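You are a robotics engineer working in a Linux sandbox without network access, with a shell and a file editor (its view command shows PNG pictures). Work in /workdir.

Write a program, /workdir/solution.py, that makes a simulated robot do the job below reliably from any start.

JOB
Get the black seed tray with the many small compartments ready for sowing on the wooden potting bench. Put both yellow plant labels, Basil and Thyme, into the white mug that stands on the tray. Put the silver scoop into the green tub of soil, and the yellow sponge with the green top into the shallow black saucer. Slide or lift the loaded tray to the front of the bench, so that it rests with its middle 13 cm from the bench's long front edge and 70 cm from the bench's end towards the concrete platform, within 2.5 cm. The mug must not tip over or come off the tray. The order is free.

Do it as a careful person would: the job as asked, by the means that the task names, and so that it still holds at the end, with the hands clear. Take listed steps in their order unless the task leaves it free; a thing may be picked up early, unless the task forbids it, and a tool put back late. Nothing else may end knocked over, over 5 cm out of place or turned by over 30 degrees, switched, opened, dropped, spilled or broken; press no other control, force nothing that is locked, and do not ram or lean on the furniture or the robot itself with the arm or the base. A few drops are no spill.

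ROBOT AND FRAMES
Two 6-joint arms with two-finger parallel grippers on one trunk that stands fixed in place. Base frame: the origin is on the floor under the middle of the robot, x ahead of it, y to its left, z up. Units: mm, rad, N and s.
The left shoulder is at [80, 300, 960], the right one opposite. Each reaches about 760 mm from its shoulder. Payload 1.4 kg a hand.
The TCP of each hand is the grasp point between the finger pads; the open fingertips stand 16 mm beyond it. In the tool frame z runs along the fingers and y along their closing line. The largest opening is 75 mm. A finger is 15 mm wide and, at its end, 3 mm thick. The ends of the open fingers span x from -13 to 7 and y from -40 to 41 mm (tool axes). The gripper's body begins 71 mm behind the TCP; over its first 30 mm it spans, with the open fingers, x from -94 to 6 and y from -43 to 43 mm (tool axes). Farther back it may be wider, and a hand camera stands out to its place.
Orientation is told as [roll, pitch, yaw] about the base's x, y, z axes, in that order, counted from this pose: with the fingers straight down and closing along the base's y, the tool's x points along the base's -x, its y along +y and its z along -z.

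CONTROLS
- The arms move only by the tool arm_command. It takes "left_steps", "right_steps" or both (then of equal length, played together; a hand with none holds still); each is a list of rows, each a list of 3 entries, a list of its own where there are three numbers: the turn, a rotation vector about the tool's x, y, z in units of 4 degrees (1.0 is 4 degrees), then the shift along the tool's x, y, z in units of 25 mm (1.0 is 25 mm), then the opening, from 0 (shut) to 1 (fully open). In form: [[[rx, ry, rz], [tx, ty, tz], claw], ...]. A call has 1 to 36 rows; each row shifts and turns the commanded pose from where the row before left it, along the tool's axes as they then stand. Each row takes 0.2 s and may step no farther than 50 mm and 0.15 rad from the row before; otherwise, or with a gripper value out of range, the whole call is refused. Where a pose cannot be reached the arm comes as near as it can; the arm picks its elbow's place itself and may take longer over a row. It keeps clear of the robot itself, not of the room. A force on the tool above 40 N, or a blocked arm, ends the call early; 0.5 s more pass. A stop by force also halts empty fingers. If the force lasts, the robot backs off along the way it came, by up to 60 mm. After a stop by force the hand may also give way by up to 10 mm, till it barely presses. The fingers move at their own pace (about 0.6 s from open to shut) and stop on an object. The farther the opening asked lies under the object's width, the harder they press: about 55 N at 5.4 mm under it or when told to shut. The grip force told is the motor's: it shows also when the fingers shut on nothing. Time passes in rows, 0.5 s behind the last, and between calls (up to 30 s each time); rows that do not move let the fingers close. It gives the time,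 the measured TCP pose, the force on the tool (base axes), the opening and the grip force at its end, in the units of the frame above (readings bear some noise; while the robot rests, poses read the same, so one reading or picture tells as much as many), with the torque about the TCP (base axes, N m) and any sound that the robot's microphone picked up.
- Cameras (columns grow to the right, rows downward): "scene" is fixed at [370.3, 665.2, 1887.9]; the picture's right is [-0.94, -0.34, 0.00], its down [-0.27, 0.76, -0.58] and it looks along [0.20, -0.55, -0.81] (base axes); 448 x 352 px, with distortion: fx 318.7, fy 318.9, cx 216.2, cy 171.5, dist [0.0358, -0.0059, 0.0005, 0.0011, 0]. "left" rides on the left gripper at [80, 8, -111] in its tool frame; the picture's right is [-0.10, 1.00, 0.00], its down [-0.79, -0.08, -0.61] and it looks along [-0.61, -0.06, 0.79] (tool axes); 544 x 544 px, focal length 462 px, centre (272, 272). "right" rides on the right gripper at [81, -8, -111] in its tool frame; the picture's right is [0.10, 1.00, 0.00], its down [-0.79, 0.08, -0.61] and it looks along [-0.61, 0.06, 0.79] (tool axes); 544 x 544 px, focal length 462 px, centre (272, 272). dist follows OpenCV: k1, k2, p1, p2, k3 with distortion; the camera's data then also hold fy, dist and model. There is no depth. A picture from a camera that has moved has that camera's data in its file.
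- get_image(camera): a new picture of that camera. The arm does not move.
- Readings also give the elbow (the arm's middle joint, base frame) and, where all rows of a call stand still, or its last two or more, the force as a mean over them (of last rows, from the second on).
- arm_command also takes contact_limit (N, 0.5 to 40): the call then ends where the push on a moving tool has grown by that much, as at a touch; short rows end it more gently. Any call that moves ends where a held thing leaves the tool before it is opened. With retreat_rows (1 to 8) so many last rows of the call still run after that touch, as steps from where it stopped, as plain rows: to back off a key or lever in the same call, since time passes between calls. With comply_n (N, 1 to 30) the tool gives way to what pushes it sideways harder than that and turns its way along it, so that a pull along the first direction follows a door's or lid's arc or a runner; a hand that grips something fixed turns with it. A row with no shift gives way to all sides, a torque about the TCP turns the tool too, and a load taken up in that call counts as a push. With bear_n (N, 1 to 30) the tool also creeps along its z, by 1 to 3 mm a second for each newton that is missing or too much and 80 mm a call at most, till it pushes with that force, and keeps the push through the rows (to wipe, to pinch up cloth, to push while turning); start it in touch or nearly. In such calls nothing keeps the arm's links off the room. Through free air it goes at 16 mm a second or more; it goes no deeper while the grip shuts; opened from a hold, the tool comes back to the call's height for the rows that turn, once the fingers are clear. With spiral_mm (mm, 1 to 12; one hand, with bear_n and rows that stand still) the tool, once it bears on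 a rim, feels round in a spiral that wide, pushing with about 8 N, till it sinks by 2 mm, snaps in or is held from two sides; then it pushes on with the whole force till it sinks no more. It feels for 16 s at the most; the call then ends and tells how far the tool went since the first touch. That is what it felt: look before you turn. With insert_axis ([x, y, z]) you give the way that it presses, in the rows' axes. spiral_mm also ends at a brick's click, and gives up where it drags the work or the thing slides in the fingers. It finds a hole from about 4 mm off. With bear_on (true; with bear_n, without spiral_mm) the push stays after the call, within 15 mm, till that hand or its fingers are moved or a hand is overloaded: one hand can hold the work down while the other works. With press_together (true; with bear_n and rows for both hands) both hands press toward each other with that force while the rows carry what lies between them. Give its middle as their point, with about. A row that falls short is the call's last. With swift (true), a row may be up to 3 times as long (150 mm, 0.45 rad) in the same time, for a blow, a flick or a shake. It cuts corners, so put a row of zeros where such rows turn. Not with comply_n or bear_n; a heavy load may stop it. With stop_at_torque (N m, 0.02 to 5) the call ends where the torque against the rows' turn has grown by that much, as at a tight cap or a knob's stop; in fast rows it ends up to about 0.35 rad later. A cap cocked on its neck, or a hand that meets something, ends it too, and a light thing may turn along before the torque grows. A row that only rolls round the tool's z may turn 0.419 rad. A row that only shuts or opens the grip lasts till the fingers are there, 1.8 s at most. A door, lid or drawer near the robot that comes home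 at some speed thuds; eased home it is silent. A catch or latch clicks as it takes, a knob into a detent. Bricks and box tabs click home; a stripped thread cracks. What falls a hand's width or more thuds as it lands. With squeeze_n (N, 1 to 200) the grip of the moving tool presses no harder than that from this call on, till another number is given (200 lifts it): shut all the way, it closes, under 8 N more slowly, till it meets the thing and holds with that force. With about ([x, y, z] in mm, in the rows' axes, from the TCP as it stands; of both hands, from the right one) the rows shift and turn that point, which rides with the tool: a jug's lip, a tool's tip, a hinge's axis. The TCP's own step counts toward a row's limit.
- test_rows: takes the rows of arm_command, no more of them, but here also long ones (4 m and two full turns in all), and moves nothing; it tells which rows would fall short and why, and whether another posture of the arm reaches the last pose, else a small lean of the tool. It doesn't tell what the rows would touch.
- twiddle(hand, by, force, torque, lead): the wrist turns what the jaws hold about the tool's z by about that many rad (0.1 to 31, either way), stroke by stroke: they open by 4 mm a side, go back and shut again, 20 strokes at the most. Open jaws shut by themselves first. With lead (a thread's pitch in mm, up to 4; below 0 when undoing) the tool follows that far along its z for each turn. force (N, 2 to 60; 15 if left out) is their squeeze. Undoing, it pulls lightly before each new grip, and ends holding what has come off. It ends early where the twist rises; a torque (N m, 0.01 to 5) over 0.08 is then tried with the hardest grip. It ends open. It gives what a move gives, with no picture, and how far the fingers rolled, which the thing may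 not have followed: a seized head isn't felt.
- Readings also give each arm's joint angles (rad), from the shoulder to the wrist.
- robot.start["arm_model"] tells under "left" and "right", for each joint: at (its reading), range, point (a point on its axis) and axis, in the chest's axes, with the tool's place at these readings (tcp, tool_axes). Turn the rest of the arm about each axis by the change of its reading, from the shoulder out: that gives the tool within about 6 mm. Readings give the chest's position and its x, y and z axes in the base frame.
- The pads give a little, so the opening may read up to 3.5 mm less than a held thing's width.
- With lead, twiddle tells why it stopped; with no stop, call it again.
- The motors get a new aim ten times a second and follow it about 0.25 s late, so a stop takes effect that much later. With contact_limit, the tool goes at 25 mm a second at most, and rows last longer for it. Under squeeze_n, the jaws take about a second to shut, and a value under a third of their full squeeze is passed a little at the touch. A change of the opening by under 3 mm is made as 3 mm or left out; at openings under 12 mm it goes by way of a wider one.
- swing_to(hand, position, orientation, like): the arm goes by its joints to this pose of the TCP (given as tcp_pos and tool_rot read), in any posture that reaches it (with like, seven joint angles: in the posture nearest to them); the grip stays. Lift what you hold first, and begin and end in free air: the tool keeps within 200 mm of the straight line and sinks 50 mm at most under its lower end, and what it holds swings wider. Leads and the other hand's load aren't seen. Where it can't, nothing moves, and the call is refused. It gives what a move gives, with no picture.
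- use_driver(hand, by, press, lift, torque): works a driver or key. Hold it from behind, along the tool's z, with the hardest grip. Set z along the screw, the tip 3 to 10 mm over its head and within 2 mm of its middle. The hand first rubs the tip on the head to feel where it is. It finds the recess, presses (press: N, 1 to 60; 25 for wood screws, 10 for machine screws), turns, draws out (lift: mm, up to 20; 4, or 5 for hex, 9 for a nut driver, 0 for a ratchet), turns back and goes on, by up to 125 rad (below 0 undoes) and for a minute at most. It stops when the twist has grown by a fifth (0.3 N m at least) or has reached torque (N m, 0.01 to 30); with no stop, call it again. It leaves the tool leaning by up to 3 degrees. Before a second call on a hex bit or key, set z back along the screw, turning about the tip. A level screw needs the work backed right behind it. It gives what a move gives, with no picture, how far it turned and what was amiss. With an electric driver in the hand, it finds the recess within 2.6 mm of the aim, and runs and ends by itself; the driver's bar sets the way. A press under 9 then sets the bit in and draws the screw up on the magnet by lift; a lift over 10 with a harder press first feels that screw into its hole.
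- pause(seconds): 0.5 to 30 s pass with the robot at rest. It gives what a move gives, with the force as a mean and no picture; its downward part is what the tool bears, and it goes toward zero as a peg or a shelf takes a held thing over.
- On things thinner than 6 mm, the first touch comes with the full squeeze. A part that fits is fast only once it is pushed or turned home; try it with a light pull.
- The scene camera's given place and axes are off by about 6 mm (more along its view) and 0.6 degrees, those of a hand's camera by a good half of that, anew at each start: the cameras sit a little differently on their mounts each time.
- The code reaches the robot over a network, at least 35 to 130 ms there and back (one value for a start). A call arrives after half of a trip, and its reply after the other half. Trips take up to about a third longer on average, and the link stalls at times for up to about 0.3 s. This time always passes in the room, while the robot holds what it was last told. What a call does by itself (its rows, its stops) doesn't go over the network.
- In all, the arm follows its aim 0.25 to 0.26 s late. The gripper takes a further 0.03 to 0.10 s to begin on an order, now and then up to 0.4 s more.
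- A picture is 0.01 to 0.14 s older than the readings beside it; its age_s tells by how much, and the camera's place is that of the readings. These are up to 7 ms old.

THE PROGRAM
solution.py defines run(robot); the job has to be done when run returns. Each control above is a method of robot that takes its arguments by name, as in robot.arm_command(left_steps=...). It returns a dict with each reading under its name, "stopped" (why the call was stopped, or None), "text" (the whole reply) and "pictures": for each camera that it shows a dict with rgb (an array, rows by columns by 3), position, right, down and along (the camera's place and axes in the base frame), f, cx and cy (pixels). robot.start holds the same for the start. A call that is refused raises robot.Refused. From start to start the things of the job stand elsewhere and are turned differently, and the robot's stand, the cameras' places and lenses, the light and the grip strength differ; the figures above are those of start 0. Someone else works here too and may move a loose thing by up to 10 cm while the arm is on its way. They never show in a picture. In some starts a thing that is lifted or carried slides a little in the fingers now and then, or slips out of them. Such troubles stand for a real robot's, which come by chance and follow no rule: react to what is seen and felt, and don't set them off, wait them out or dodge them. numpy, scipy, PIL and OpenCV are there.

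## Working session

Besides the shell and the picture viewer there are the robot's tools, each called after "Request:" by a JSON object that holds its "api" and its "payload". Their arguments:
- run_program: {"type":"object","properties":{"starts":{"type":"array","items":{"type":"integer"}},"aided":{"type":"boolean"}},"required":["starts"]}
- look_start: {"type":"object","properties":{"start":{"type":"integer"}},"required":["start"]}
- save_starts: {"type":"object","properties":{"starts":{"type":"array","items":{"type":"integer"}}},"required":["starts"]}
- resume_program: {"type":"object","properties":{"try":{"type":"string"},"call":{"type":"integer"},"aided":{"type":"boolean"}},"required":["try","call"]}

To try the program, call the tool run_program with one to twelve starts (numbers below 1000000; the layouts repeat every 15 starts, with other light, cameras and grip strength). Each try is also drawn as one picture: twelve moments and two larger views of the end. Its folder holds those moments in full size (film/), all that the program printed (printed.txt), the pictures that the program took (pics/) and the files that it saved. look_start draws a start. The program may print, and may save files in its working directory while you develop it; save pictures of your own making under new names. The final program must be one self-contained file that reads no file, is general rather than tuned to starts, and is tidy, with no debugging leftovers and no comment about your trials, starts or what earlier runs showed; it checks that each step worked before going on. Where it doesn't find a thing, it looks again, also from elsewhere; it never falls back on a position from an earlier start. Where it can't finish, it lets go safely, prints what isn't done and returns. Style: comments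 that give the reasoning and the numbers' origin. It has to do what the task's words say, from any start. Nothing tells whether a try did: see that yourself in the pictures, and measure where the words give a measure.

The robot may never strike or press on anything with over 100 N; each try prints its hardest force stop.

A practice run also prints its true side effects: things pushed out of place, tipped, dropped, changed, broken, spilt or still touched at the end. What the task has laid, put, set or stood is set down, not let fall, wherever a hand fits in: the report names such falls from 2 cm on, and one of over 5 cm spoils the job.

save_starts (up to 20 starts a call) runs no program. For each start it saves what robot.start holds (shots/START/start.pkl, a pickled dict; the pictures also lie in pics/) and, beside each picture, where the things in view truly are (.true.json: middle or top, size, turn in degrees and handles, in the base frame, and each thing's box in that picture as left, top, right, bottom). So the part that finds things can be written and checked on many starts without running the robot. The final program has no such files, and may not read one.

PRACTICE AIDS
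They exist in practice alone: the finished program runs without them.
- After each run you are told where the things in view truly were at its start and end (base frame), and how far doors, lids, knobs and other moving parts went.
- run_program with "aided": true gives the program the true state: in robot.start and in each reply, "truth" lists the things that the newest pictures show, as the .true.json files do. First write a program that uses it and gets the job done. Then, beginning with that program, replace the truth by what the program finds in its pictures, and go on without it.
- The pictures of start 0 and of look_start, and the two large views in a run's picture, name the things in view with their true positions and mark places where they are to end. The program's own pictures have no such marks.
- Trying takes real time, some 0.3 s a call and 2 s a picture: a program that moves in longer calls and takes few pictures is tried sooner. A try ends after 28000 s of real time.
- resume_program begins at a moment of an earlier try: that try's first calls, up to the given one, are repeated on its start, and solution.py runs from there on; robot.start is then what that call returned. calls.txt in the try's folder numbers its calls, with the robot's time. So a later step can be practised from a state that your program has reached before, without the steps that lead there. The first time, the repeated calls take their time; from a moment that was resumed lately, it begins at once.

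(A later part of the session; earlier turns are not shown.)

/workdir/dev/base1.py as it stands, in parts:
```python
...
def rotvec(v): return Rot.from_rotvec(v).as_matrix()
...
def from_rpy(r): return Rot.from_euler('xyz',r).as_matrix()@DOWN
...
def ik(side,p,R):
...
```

Request:
{"api": "run_program", "payload": {"starts": [0], "aided": true}}

```text
start 0: the program ran to its end; ended at 65 s after 55 calls; force stops 0; side effects: none; picture: runs/004_start0/film.png
truly, at the start (base frame, mm): plant label middle [510.0, -170.0, 883.0], turned 0.0 degrees; enamel mug middle [601.0, 26.0, 970.0], turned 0.0 degrees; plant label middle [495.0, -239.0, 881.0], turned 7.0 degrees; soil scoop middle [495.0, 390.0, 901.0], turned 90.0 degrees; green soil tub middle [683.0, 428.0, 926.0], turned -93.0 degrees; sponge middle [623.0, -177.0, 896.0]; black pot saucer middle [658.0, -400.0, 892.0], turned -89.0 degrees; seed tray middle [606.0, 71.0, 905.0], turned 6.0 degrees; potting bench top top [760.0, -130.0, 880.0], turned -90.0 degrees; hand brush middle [540.0, -550.0, 919.0], turned -88.0 degrees; left potting bench drawer middle [680.0, 193.0, 741.0], slid to 0.0 (shut 0.0, open 385.0); right potting bench drawer middle [680.0, -452.0, 741.0], slid to -0.0 (shut 0.0, open 385.0)
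truly, at the end (base frame, mm): plant label middle [510.0, -170.0, 883.0], turned 0.0 degrees; enamel mug middle [601.0, 26.0, 970.0], turned 0.0 degrees; plant label middle [495.0, -239.0, 881.0], turned 7.0 degrees; soil scoop middle [495.0, 390.0, 901.0], turned 90.0 degrees; green soil tub middle [683.0, 428.0, 926.0], turned -93.0 degrees; sponge middle [623.0, -177.0, 896.0]; black pot saucer middle [658.0, -400.0, 892.0], turned -89.0 degrees; seed tray middle [606.0, 71.0, 905.0], turned 6.0 degrees; potting bench top top [760.0, -130.0, 880.0], turned -90.0 degrees; left potting bench drawer middle [680.0, 193.0, 741.0], slid to 0.0 (shut 0.0, open 385.0)
truly, parts that move: left potting bench drawer slides from 0 (shut) to 385 (open) mm: 0 at the start, 0 to 0 on the way, 0 at the end; right potting bench drawer slides from 0 (shut) to 385 (open) mm: -0 at the start, -0 to -0 on the way, -0 at the end; small spray bottle trigger turns from 0 (shut) to 20 (open) degrees: -0 at the start, -0 to -0 on the way, -0 at the end
75.0 0.1 None []
right t 25.1 aim [ 500. -190.  940.] err [ 0.1 -0.8  2.8] [ 0.39 -0.22  0.06] F [2.8, 0.5, 2.5] T [0.02, 0.08, 0.1] open 75.0 0.1 None []
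right t 27.6 aim [ 500. -190.  950.] err [0.2 0.5 1. ] [-0.17 -0.29  0.22] F [0.8, 0.5, 0.2] T [0.01, -0.03, 0.02] open 75.0 0.1 None []
right t 29.6 aim [ 500. -190.  950.] err [ 0.1 -0.2 -0.6] [-0.2   0.35 -0.21] F [-0.6, 0.4, -0.1] T [-0.08, 0.04, -0.03] open 75.0 0.0 None []
right t 35.1 aim [ 500. -200. 1000.] err [ 0.  -0.6 -5.2] [ 0.17  0.69 -0.52] F [-4.0, -0.8, -3.0] T [0.03, -0.03, -0.07] open 75.0 0.0 None []
right t 37.0 aim [ 600. -220.  990.] err [-0.6  0.9 -6. ] [ 0.11  1.03 -0.32] F [3.1, 0.5, -0.6] T [0.01, 0.01, -0.06] open 75.0 0.0 None []
right t 39.3 aim [ 440. -280. 1050.] err [ 0.   0.5 -6.4] [0.17 0.79 0.22] F [-1.3, -0.3, -1.4] T [0.04, -0.09, 0.05] open 75.0 0.1 None []
right t 41.7 aim [ 440. -280. 1050.] err [-0.5  0.3 -4.9] [0.17 0.79 0.16] F [1.3, 0.6, -0.6] T [-0.03, -0.05, 0.01] open 0.0 39.5 None []
right t 43.8 aim [ 440. -280. 1050.] err [-0.5  0.1 -3.4] [0.   0.68 0.  ] F [0.4, 0.2, 0.4] T [0.02, 0.0, 0.01] open 22.0 0.1 None []
right t 46.5 aim [ 440. -280. 1050.] err [-0.5  0.1 -3.3] [ 0.11  0.68 -0.09] F [0.4, 1.1, -0.8] T [-0.05, -0.04, 0.04] open 74.9 0.0 None []
left t 47.9 aim [ 440.  300. 1050.] err [-0.6 -0.1 -5.3] [ 0.17  1.13 -0.24] F [0.3, -1.1, -1.5] T [-0.01, -0.03, 0.0] open 75.0 0.0 None []
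left t 49.6 aim [ 450.  200. 1060.] err [-1.1  1.   0.1] [0.   0.   0.33] F [-1.0, 0.5, 0.1] T [0.01, 0.02, 0.02] open 75.0 0.1 None []
left t 51.4 aim [ 460.  100. 1080.] err [-2.7  1.4  2.8] [-0.12 -0.5  -0.33] F [-7.3, 4.0, -5.8] T [-0.05, -0.02, -0.07] open 75.0 0.1 None []
UNREACHABLE [ 520.  150. 1100.]
left t 54.7 aim [ 450.  430. 1050.] err [-0.7  0.1  1.7] [ 0.1  -0.38  0.18] F [-2.7, -0.4, -3.0] T [0.03, -0.02, 0.04] open 75.0 0.0 None []
left t 56.4 aim [ 430.  520. 1050.] err [-0.4 -1.8  3.1] [-0.12 -0.53 -0.64] F [-2.2, -2.0, -1.1] T [-0.01, -0.02, -0.05] open 75.0 0.0 None []
left t 58.5 aim [ 520.  380. 1080.] err [-2.   0.1  2.4] [-0.17 -0.46 -0.35] F [-5.4, -0.8, -4.8] T [0.01, -0.04, -0.05] open 75.0 0.0 None []
left t 60.2 aim [ 440.  300. 1050.] err [ 2.3  0.8 -2.6] [-0.11  0.22 -0.03] F [6.0, 0.0, 3.7] T [0.01, -0.01, 0.0] open 75.0 0.0 None []
UNREACHABLE [ 380.  200. 1150.]
UNREACHABLE [ 400. -130. 1160.]
right t 64.2 aim [ 400. -130. 1200.] err [ 2.9 -0.2 -4.8] [-0.    0.48  0.22] F [0.3, 0.1, -3.7] T [0.03, -0.01, 0.02] open 74.9 0.1 None []
```

```bash
cd /workdir; cat > dev/mont.py <<'EOF'
import sys,pickle,cv2,numpy as np
def mont(ims,cols,path,sz=None,labels=None):
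    out=[]
    for i,im in enumerate(ims):
        im=np.ascontiguousarray(im)
        if im.ndim==2: im=np.dstack([im]*3)
        if sz: 
            k=sz/max(im.shape[:2]); im=cv2.resize(im,None,fx=k,fy=k,interpolation=cv2.INTER_AREA if k<1 else cv2.INTER_CUBIC)
        im=im.copy(); cv2.putText(im,str(labels[i] if labels else i),(5,20),0,0.7,(255,0,0),2); out.append(im)
    h=max(i.shape[0] for i in out); w=max(i.shape[1] for i in out)
    M=np.zeros((h*((len(out)+cols-1)//cols),w*cols,3),np.uint8)
    for i,im in enumerate(out): M[i//cols*h:i//cols*h+im.shape[0],i%cols*w:i%cols*w+im.shape[1]]=im
    cv2.imwrite(path,M[...,::-1])
EOF
cd dev; python3 -c "
from mont import *
s,l=pickle.load(open('../runs/004_start0/log.pkl','rb'))
print(len(l))
mont([x['pic']['rgb'] for x in l[:18]],5,'a.png',380)
mont([x['pic']['rgb'] for x in l[18:26]],4,'b.png',450)
"
```

```text
27
```

View /workdir/dev/a.png

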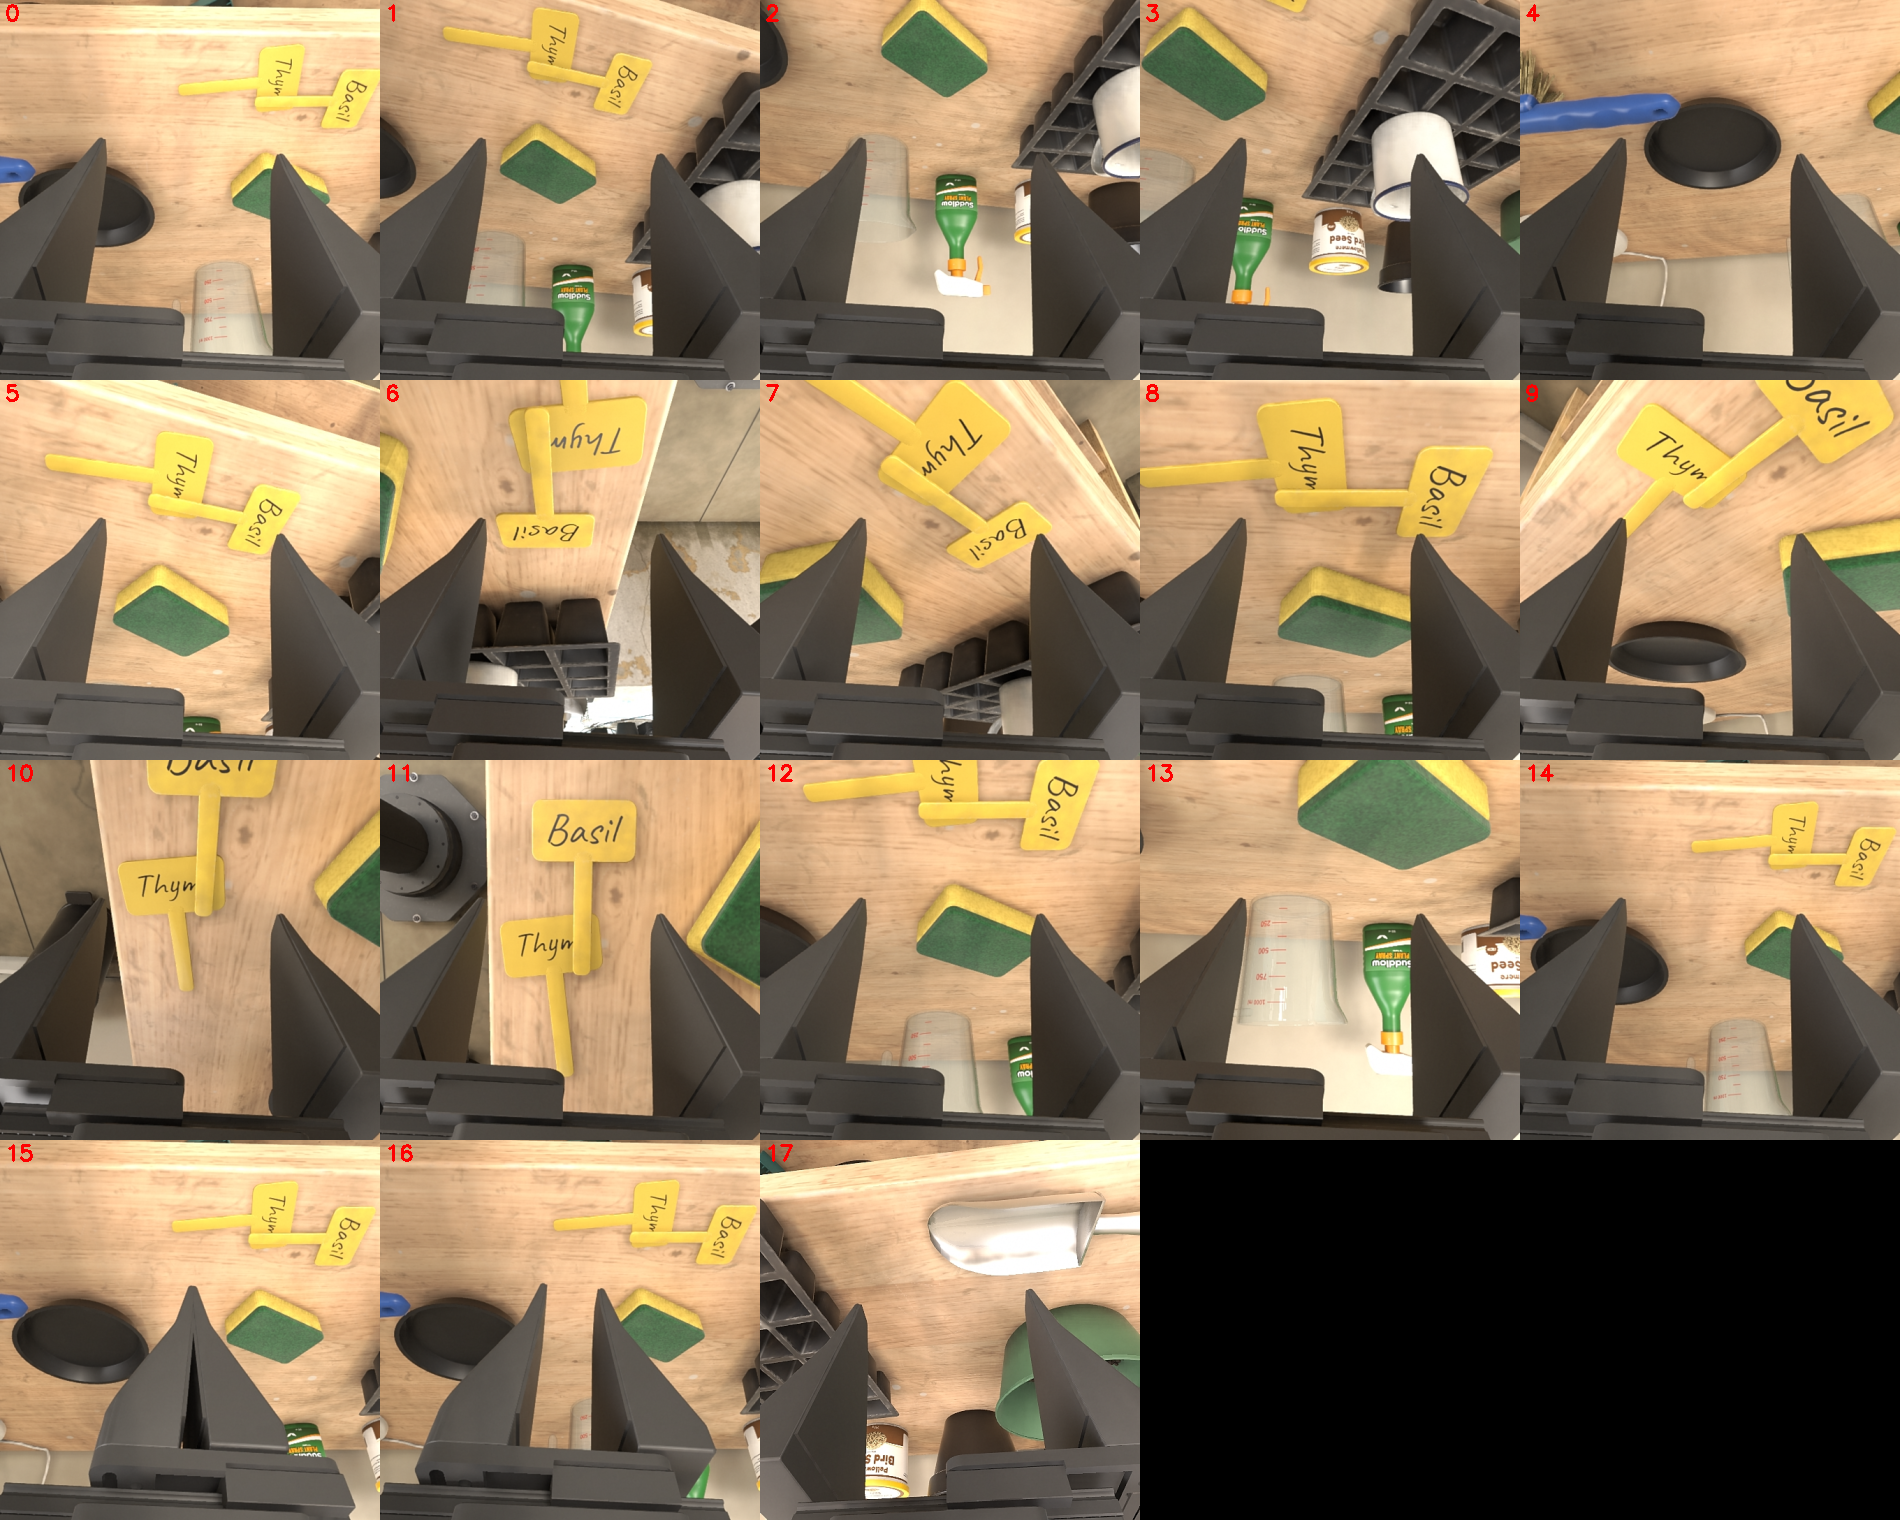

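View /workdir/dev/b.png

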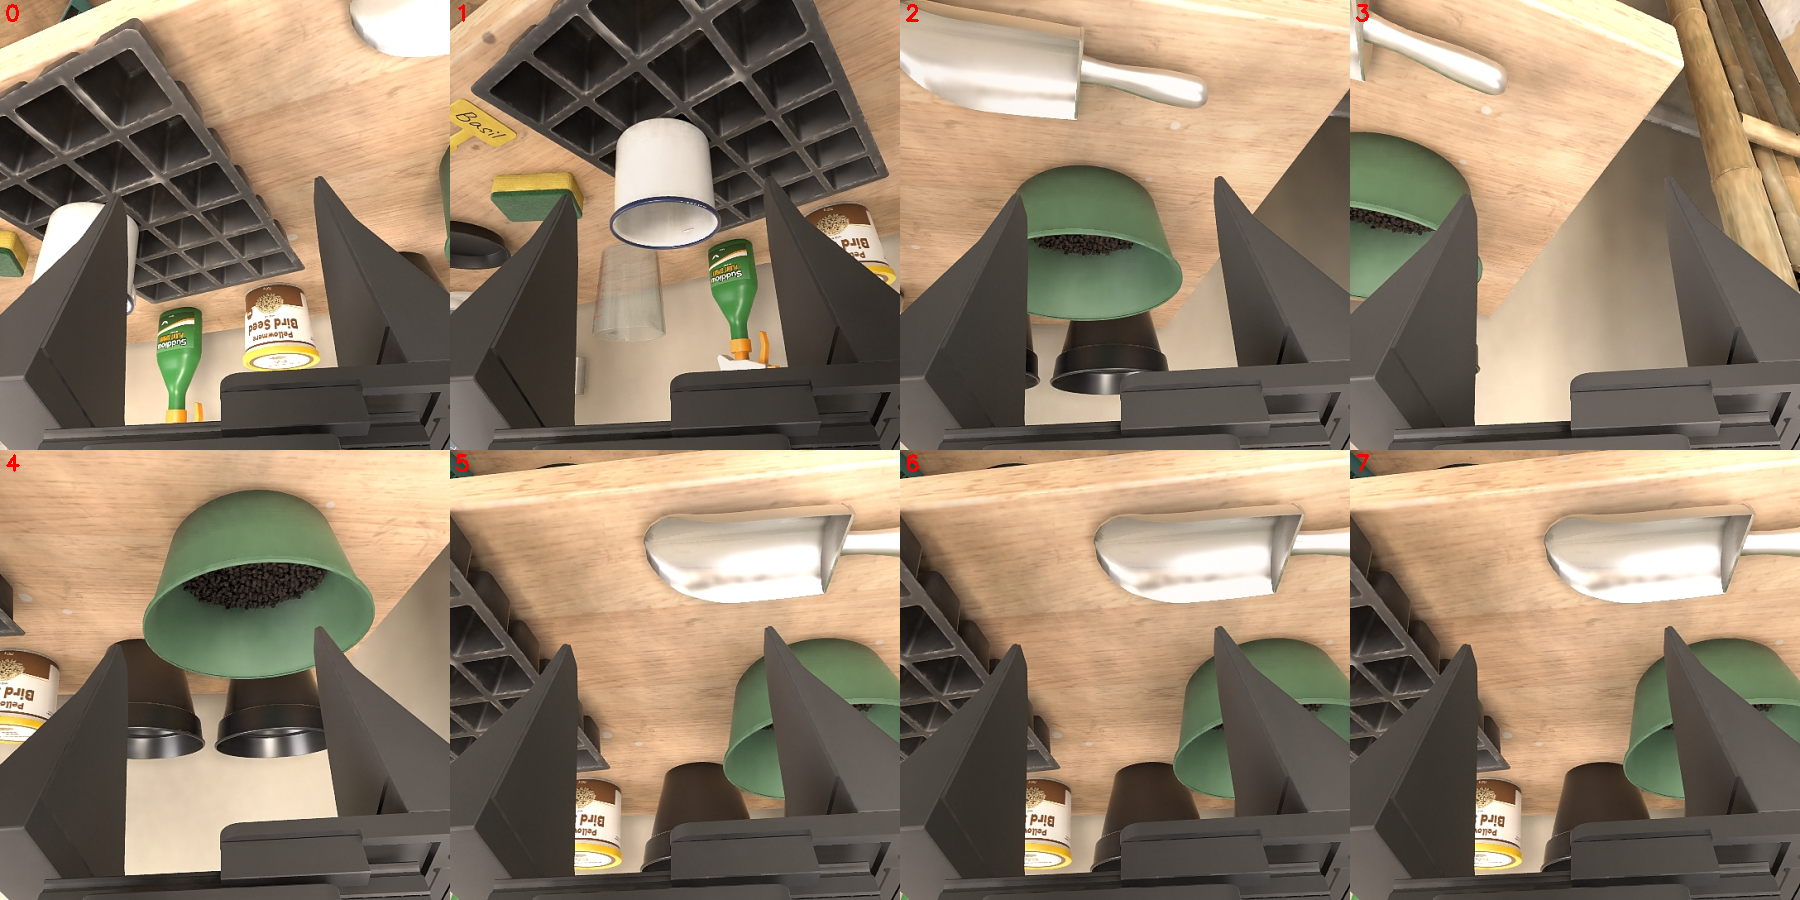

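```bash
cd /workdir/dev; cat > ba0.py <<'EOF'
from base1 import *
from mont import *
from scipy.optimize import least_squares
import scipy.sparse as sp
s,l=pickle.load(open(sys.argv[1],'rb'))
l=[x for x in l if x['cam']!='scene']
Z=880.
def cam(p): return np.array(p['position'],float),Rot.from_matrix(np.array([p['right'],p['down'],p['along']]).T).as_matrix()
K=np.array([[461.9,0,271.5],[0,461.9,271.5],[0,0,1]])
def H_of(c,R,z=Z): return K@R.T@np.c_[[1,0,0],[0,1,0],np.array([0,0,z])-c]
sift=cv2.SIFT_create(3000,contrastThreshold=0.02)
F=[];ims=[]
for x in l:
    c,R=cam(x['pic']); rgb=x['pic']['rgb']
    ctr=c+R@np.array([0,-0.2,1])*(Z-c[2])/(R@np.array([0,-0.2,1]))[2]
    k=0.7; N=800
    A=np.array([[k,0,ctr[0]-k*N/2],[0,k,ctr[1]-k*N/2],[0,0,1]])
    H=H_of(c,R)@A
    hsv=cv2.cvtColor(cv2.GaussianBlur(rgb,(0,0),2),cv2.COLOR_RGB2HSV)
    wood=((hsv[...,0]>5)&(hsv[...,0]<21)&(hsv[...,1]>50)&(hsv[...,2]>110)).astype(np.float32)
    wood=cv2.erode(cv2.morphologyEx(wood,cv2.MORPH_CLOSE,np.ones((7,7))),np.ones((7,7)))
    g=np.log(rgb[...,1:].astype(np.float32).mean(2)+10)
    W=lambda a: cv2.warpPerspective(a,H,(N,N),flags=cv2.INTER_LINEAR|cv2.WARP_INVERSE_MAP)
    g=W(g); m=(W(wood)>0.99).astype(np.float32)
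    yy,xx=np.mgrid[:N,:N]; dep=H[2,0]*xx+H[2,1]*yy+H[2,2]; m*=(dep>0)&(dep<450)
    B=lambda a,s: cv2.GaussianBlur(a,(0,0),s)
    d=(B(g*m,1)/(B(m,1)+1e-6)-B(g*m,8)/(B(m,8)+1e-6))*m
    d=d/np.sqrt(B(d*d,20)/(B(m,20)+1e-6)+1e-5)
    u=np.clip(128+40*d,0,255).astype(np.uint8)
    kp,de=sift.detectAndCompute(u,cv2.erode(m,np.ones((7,7))).astype(np.uint8))
    P=np.array([q.pt for q in kp]).reshape(-1,1,2)
    F.append((cv2.perspectiveTransform(P,H)[:,0],cv2.perspectiveTransform(P,A)[:,0],de)); ims.append(u)
mont(ims[:12],4,'a.png',450)
bf=cv2.BFMatcher(); M=[]
n=len(l); cnt=np.zeros((n,n),int)
for i in range(n):
    for j in range(i):
        mm=[(a.queryIdx,a.trainIdx) for a,b in bf.knnMatch(F[i][2],F[j][2],k=2) if a.distance<0.85*b.distance]
        if len(mm)<8: continue
        mm=np.array(mm); a,b=F[i][1][mm[:,0]],F[j][1][mm[:,1]]
        mm=mm[np.linalg.norm(a-b,axis=1)<80]
        if len(mm)<8: continue
        Hh,inl=cv2.findHomography(F[i][1][mm[:,0]],F[j][1][mm[:,1]],cv2.RANSAC,1.2)
        if Hh is None or inl.sum()<15: continue
        mm=mm[inl[:,0]>0]; cnt[i,j]=len(mm); mm=mm[np.random.permutation(len(mm))[:60]]
        M.append((i,j,F[i][0][mm[:,0]],F[j][0][mm[:,1]]))
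np.set_printoptions(linewidth=200,suppress=True); print([len(f[0]) for f in F]); print(cnt)
T=[(np.array(x['read'][x['cam']+'_tcp_pos']),from_rpy(x['read'][x['cam']+'_tool_rot'])) for x in l]
C=[cam(x['pic']) for x in l]
def poses(v):
    out=[]
    for i in range(n):
        Q=rotvec(np.radians(v[6*i+3:6*i+6])); out.append((T[i][0]+v[6*i:6*i+3]+Q@(C[i][0]-T[i][0]),Q@C[i][1]))
    return out
def res(v):
    Hs=[H_of(*p) for p in poses(v)]; r=[]
    for i,j,a,b in M:
        A=cv2.perspectiveTransform(a[:,None],np.linalg.inv(Hs[i]))[:,0]; B=cv2.perspectiveTransform(b[:,None],np.linalg.inv(Hs[j]))[:,0]
        r.append((A-B).ravel()/0.4*((Hs[i][2]@[*A.mean(0),1]+Hs[j][2]@[*A.mean(0),1])/2/200)**-1)
    return np.concatenate(r+[v/np.tile([8,8,8,4,4,4],n)])
o=least_squares(res,np.zeros(6*n),loss='soft_l1',max_nfev=30)
print(np.sqrt(np.median(o.fun**2)))
for i in range(n):
    v=o.x[6*i:6*i+6]; q=ik(l[i]['cam'],*T[i]); 
    Q=rotvec(np.radians(v[3:])); q2=ik(l[i]['cam'],T[i][0]+v[:3],Q@T[i][1])
    print(i,l[i]['cam'],T[i][0],v.round(1),'tool',(T[i][1].T@v[3:]).round(1),None if q is None else np.degrees(q).round(0),None if q is None or q2 is None else np.degrees(q2-q).round(1))
pickle.dump(poses(o.x),open('poses.pkl','wb'))
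EOF
time python3 ba0.py ../runs/004_start0/log.pkl
```

```text
[2113, 2067, 1372, 1247, 2233, 1736, 890, 1259, 1243, 1485, 1507, 721, 2042, 2610, 2445, 2130, 2282, 2210, 1992, 540, 2584, 1989, 1956, 2254, 2338, 2223]
[[   0    0    0    0    0    0    0    0    0    0    0    0    0    0    0    0    0    0    0    0    0    0    0    0    0    0]
 [ 523    0    0    0    0    0    0    0    0    0    0    0    0    0    0    0    0    0    0    0    0    0    0    0    0    0]
 [ 238  256    0    0    0    0    0    0    0    0    0    0    0    0    0    0    0    0    0    0    0    0    0    0    0    0]
 [ 171  252  359    0    0    0    0    0    0    0    0    0    0    0    0    0    0    0    0    0    0    0    0    0    0    0]
 [ 515  334  194   46    0    0    0    0    0    0    0    0    0    0    0    0    0    0    0    0    0    0    0    0    0    0]
 [ 315  430  160  232  171    0    0    0    0    0    0    0    0    0    0    0    0    0    0    0    0    0    0    0    0    0]
 [  91  201   52  104    0  135    0    0    0    0    0    0    0    0    0    0    0    0    0    0    0    0    0    0    0    0]
 [ 198  399  170  245   52  219  162    0    0    0    0    0    0    0    0    0    0    0    0    0    0    0    0    0    0    0]
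 [ 178  310  107   75  137  189  100  208    0    0    0    0    0    0    0    0    0    0    0    0    0    0    0    0    0    0]
 [ 351  422  106   47  316  218   73  153  227    0    0    0    0    0    0    0    0    0    0    0    0    0    0    0    0    0]
 [ 318  268   20   32  269  166   84  118  170  271    0    0    0    0    0    0    0    0    0    0    0    0    0    0    0    0]
 [ 152  247   52  104   60  178  120  196  173  147  199    0    0    0    0    0    0    0    0    0    0    0    0    0    0    0]
 [ 418  589  331  291  338  377  152  308  337  372  242  234    0    0    0    0    0    0    0    0    0    0    0    0    0    0]
 [  91   31  200   88  123  115    0   43   57   65    0    0  178    0    0    0    0    0    0    0    0    0    0    0    0    0]
 [ 894  712  278  202  513  379  121  320  312  504  447  244  575   84    0    0    0    0    0    0    0    0    0    0    0    0]
 [ 813  609  191  202  429  406  140  295  253  405  409  226  466    0 1071    0    0    0    0    0    0    0    0    0    0    0]
 [ 768  640  238  224  446  325  145  315  244  454  420  265  506   55 1057  984    0    0    0    0    0    0    0    0    0    0]
 [   0    0    0    0    0    0    0    0    0    0    0    0    0    0    0    0    0    0    0    0    0    0    0    0    0    0]
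 [   0    0    0    0    0    0    0    0    0    0    0    0    0    0    0    0    0  614    0    0    0    0    0    0    0    0]
 [  35   61    0   20    0   47   29   37   23   33   22   46   51    0   36   43   45   36   46    0    0    0    0    0    0    0]
 [   0    0    0    0    0    0    0    0    0    0    0    0    0    0    0    0    0  337  239    0    0    0    0    0    0    0]
 [   0    0    0    0    0    0    0    0    0    0    0    0    0    0    0    0    0  135    0    0  608    0    0    0    0    0]
 [   0    0    0    0    0    0    0    0    0    0    0    0    0    0    0    0    0  294  302   39  418  219    0    0    0    0]
 [   0    0    0    0    0    0    0    0    0    0    0    0    0    0    0    0    0  889  604   45  351  149  300    0    0    0]
 [   0    0    0    0    0    0    0    0    0    0    0    0    0    0    0    0    0  922  596   36  359  161  321 1465    0    0]
 [   0    0    0    0    0    0    0    0    0    0    0    0    0    0    0    0    0  838  561   38  351  149  317 1256 1267    0]]
0.20822052450595624
0 right [ 438.7 -282.5 1043.9] [ 1.7 -1.9 -3.2  1.9  1.6 -4.7] tool [-0.7  1.6  5. ] [ 3. 24. 59. 83.  1.  3.] [-1.2  2.  -2.1  1.7 -1.1  3.8]
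1 right [ 446.9 -201.3 1052.1] [ 1.4 -1.8 -2.9  1.6  2.  -4.6] tool [-0.5  1.5  5. ] [14. 26. 56. 81. -0. -0.] [-1.1  1.9 -2.3  1.9 -0.9  3.9]
2 right [ 499.2 -198.5 1102.7] [ 1.6 -0.1 -3.4  2.4  2.3 -3.8] tool [-0.6  1.6  4.7] [13. 34. 33. 83. -1. -2.] None
3 right [ 479.  -120.  1073.1] [ 1.3 -1.5 -3.7  1.7  2.6 -4. ] tool [-0.5  1.6  4.8] [23. 34. 39. 80. -1. -2.] [-0.9  3.  -4.6  3.3 -0.9  3.9]
4 right [ 470.4 -378.1 1062.7] [ 2.2 -0.5 -3.   2.9  1.1 -4.1] tool [-0.9  1.6  4.9] [-11.  27.  52.  79.  -0.  -1.] [-0.9  2.6 -3.5  2.5 -1.3  3.9]
5 right [ 467.8 -203.1  981.8] [ 1.6 -2.3 -2.9  1.1  1.8 -4.8] tool [-0.7  1.5  5. ] [13. 35. 57. 78. -0. -1.] [-1.1  2.1 -2.8  2.1 -0.9  3.9]
6 right [ 499.7 -189.5  942.8] [-4.8  0.1 -2.2  0.3  2.9 -4.4] tool [-1.2 -0.3  5.2] [ 12.  40.  57.  77. -19. -77.] [-0.2  1.2 -1.5  1.5 -0.6  4.6]
7 right [ 500.1 -190.4  934.6] [-0.9 -1.5 -3.9  1.3  2.7 -4.5] tool [-1.2  1.   5.2] [ 13.  35.  69.  60. -11. -30.] [-0.8  1.9 -2.2  2.  -0.8  4.1]
8 right [ 498.4 -191.4  934.4] [ 2.3 -3.4 -4.3  1.8  1.8 -4.4] tool [-0.2  1.8  4.7] [14. 33. 72. 57.  5. 13.] [-1.2  1.9 -2.3  1.9 -1.1  3.7]
9 right [ 500.1 -190.8  942.8] [ 3.1 -7.8 -3.7  1.7  0.8 -4.6] tool [1.  1.7 4.5] [16. 37. 63. 70. 17. 59.] [-1.7  1.2 -1.4  1.4 -1.3  3.3]
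10 right [ 500.2 -189.5  951. ] [ 1.  -7.7 -3.7  0.7  1.5 -4.7] tool [1.5 0.7 4.7] [ 9. 41. 55. 84.  0. 98.] [-1.3  0.5  0.2  0.7 -1.   3.4]
11 right [ 500.1 -190.2  949.4] [ 2.3 -5.7 -3.9  0.9  3.4 -4.2] tool [0.9 0.9 5.3] [ -1.  40.  67.  74. -30.  89.] [-1.   0.9 -0.3  1.  -0.9  3.7]
12 right [ 500.  -200.6  994.8] [ 2.6 -3.3 -3.8  1.9  1.7 -4.5] tool [-0.3  1.7  4.9] [13. 34. 56. 71.  4. 13.] [-1.2  2.2 -2.9  2.2 -1.1  3.8]
13 right [ 599.4 -219.1  984. ] [ 2.4 -1.  -5.2  3.3  2.4 -3. ] tool [-0.5  1.8  4.7] [ 8. 32. 72. 33. -1. -1.] [-0.8  2.3 -3.4  2.9 -1.1  4. ]
14 right [ 440.  -279.5 1043.6] [ 1.7 -0.1 -2.9  1.9  1.6 -4.4] tool [-0.8  1.6  4.7] [ 3. 24. 60. 82.  1.  3.] [-1.   2.  -2.3  1.8 -1.1  3.8]
15 right [ 439.5 -279.7 1045.1] [ 1.7 -0.  -3.   1.9  1.6 -4.4] tool [-0.8  1.6  4.7] [ 3. 24. 59. 82.  1.  3.] [-0.9  2.  -2.2  1.8 -1.1  3.8]
16 right [ 439.5 -279.9 1046.6] [ 1.7 -0.5 -3.2  1.9  1.6 -4.4] tool [-0.7  1.6  4.8] [ 3. 24. 59. 83.  1.  3.] [-1.   1.9 -2.1  1.7 -1.1  3.8]
17 left [ 439.4  299.9 1044.7] [-3.2  3.2 -2.  -0.3  1.5 -0.7] tool [0.5 1.5 0.6] [-0. 24. 59. 83. -0.  0.] [ 0.6  0.8 -0.8  1.5  0.6  1.2]
18 left [ 448.9  201.  1060.1] [-2.3  5.9 -3.3  0.2  1.5 -0.6] tool [0.4 1.5 0.5] [-14.  24.  56.  80.   0.   0.] [ 0.9  0.6 -0.3  1.3  0.6  1.3]
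19 left [ 457.3  101.4 1082.8] [-0.9  7.9 -3.9  0.5  1.5 -0.7] tool [0.5 1.6 0.6] [-27.  31.  41.  80.  -1.  -1.] [ 1.1  0.4 -0.2  1.4  1.   1.5]
20 left [ 449.3  430.1 1051.7] [-2.9  2.1 -2.  -0.9  1.3 -0.8] tool [0.7 1.5 0.6] [19. 26. 56. 78.  1.  3.] [ 0.6  1.2 -1.6  1.9  0.9  1.2]
21 left [ 429.6  518.2 1053.1] [-2.3  0.7 -2.2 -1.3  1.1 -1. ] tool [0.9 1.6 0.7] [31. 29. 51. 77.  1.  1.] [ 0.5  1.6 -2.3  2.4  1.   1.2]
22 left [ 518.   380.1 1082.4] [-2.7  3.9 -3.4 -0.6  1.5 -0.7] tool [0.6 1.6 0.5] [10. 34. 38. 78.  0.  0.] [ 0.8  1.8 -2.7  2.5  1.   1.2]
23 left [ 442.3  300.8 1047.4] [-3.2  5.3 -2.4 -0.4  1.5 -0.5] tool [0.5 1.5 0.4] [ 0. 24. 59. 82.  0.  0.] [ 1.   0.8 -0.6  1.4  0.7  1.3]
24 left [ 442.3  300.8 1047.4] [-3.3  5.3 -2.4 -0.3  1.5 -0.5] tool [0.5 1.5 0.4] [ 0. 24. 59. 82.  0.  0.] [ 0.9  0.7 -0.6  1.4  0.7  1.3]
25 left [ 442.3  300.8 1047.4] [-3.2  5.2 -2.2 -0.3  1.5 -0.5] tool [0.5 1.5 0.4] [ 0. 24. 59. 82.  0.  0.] [ 0.9  0.8 -0.7  1.5  0.7  1.3]
real	0m33.901s
user	0m47.675s
sys	0m0.859s
```

View /workdir/dev/a.png

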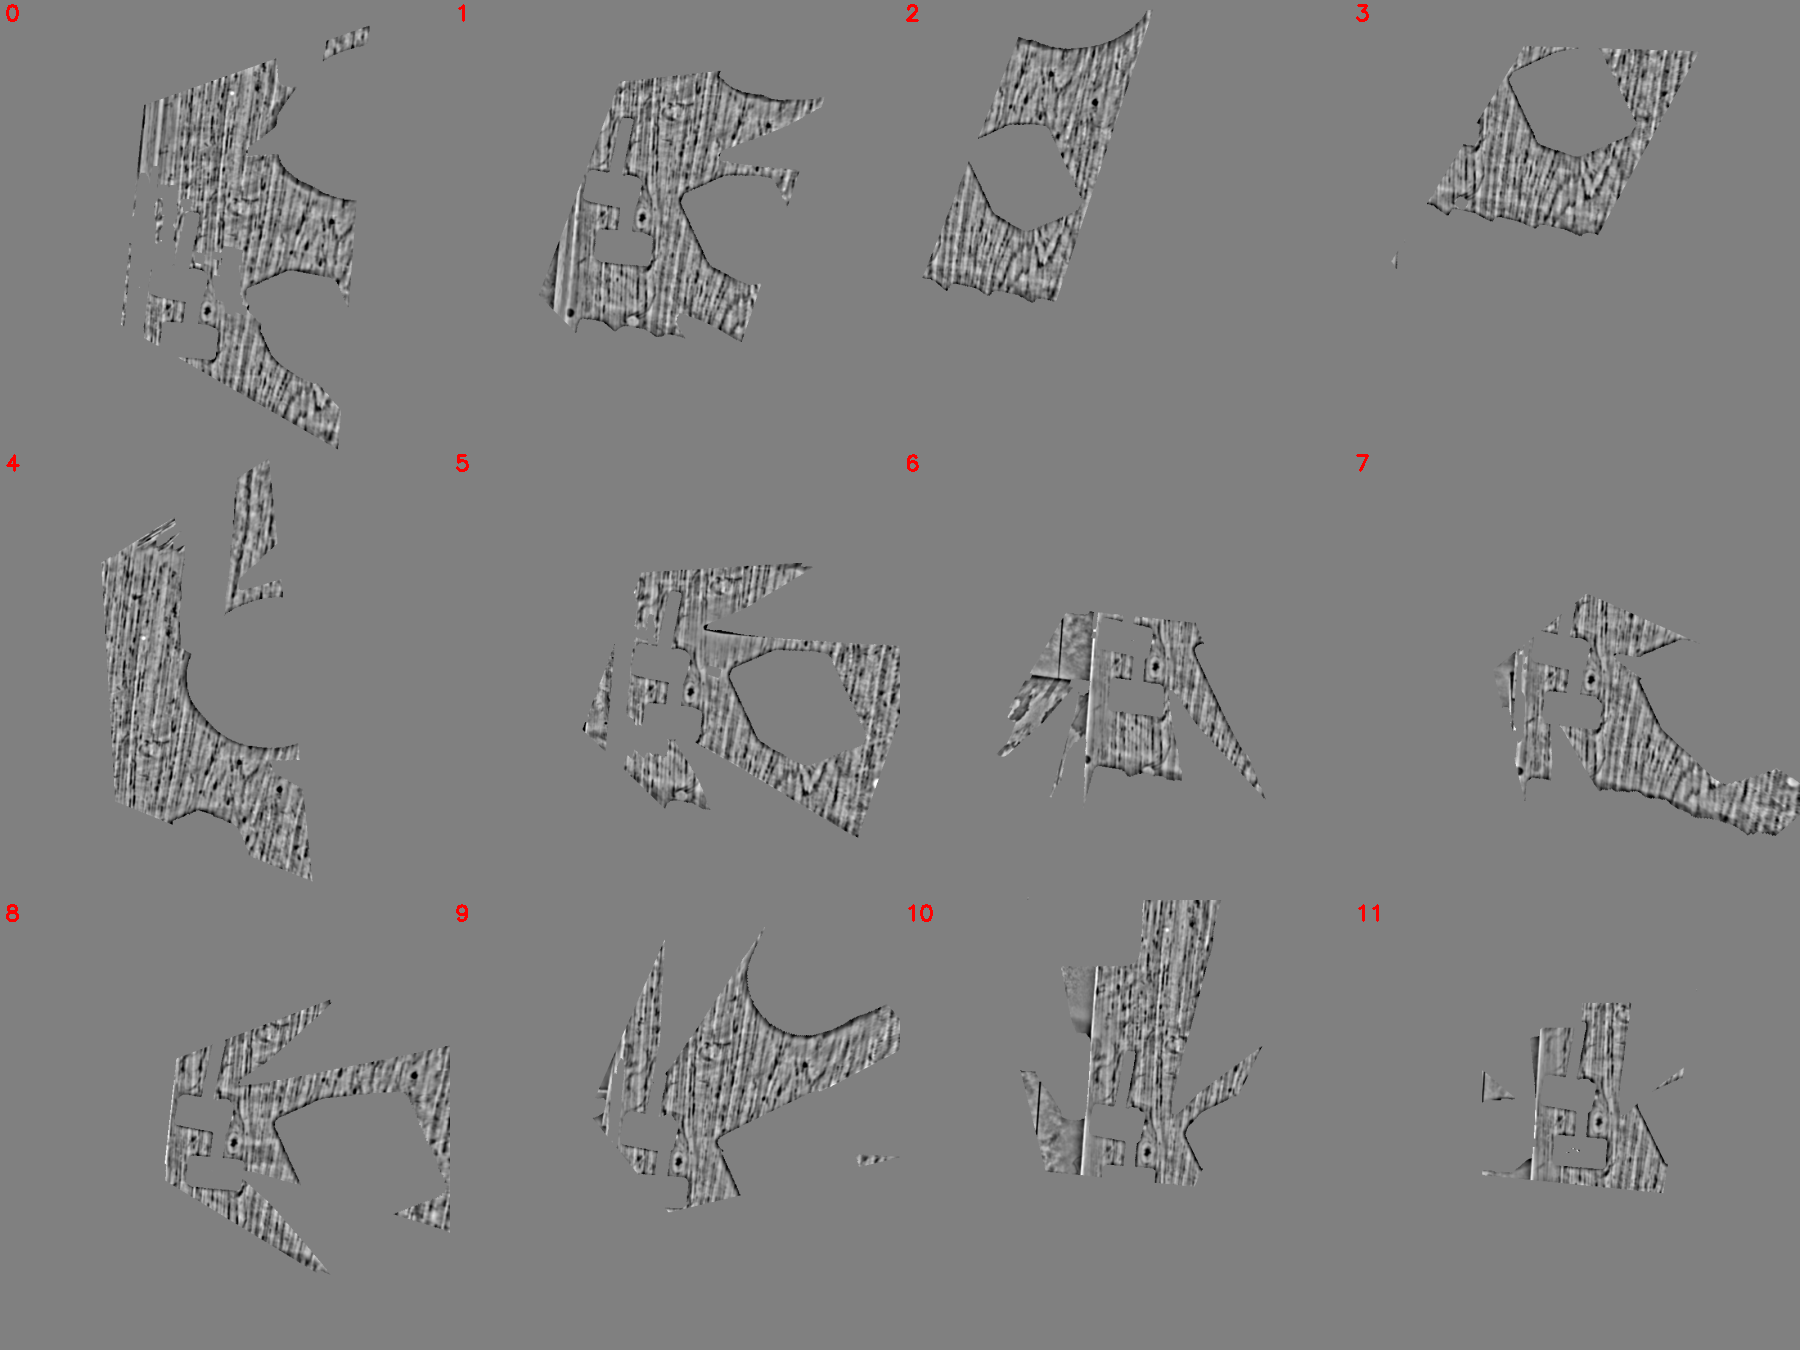

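```bash
cd /workdir/dev; cat > t2.py <<'EOF'
from base1 import *
from mont import *
s,l=pickle.load(open('../runs/004_start0/log.pkl','rb')); P=pickle.load(open('poses.pkl','rb'))
K=np.array([[461.9,0,271.5],[0,461.9,271.5],[0,0,1]])
def ortho(i,x0,y0,w,h,z,k):
    c,R=P[i]; H=K@R.T@np.c_[[1,0,0],[0,1,0],np.array([0,0,z])-c]@np.array([[k,0,x0],[0,k,y0],[0,0,1]])
    im=cv2.warpPerspective(l[i]['pic']['rgb'],H,(int(w/k),int(h/k)),flags=cv2.INTER_CUBIC|cv2.WARP_INVERSE_MAP)
    for x in range(int(np.ceil(x0/20)*20),x0+w,20):
        for y in range(int(np.ceil(y0/20)*20),y0+h,20): cv2.drawMarker(im,(int((x-x0)/k),int((y-y0)/k)),(0,0,255) if x%100 or y%100 else (255,0,0),cv2.MARKER_CROSS,5)
    return im
mont([ortho(11,430,-310,130,210,882,0.25),ortho(21,400,400,200,260,880,0.31),ortho(20,430,300,130,250,905,0.3)],3,'a.png')
ims=[]
for i in (14,15,16):
    im=l[i]['pic']['rgb'][180:280,120:430]; ims.append(cv2.resize(im,None,fx=4,fy=4,interpolation=cv2.INTER_CUBIC))
mont(ims[:2],1,'b.png')
EOF
python3 t2.py
```

```text
(no output)
```

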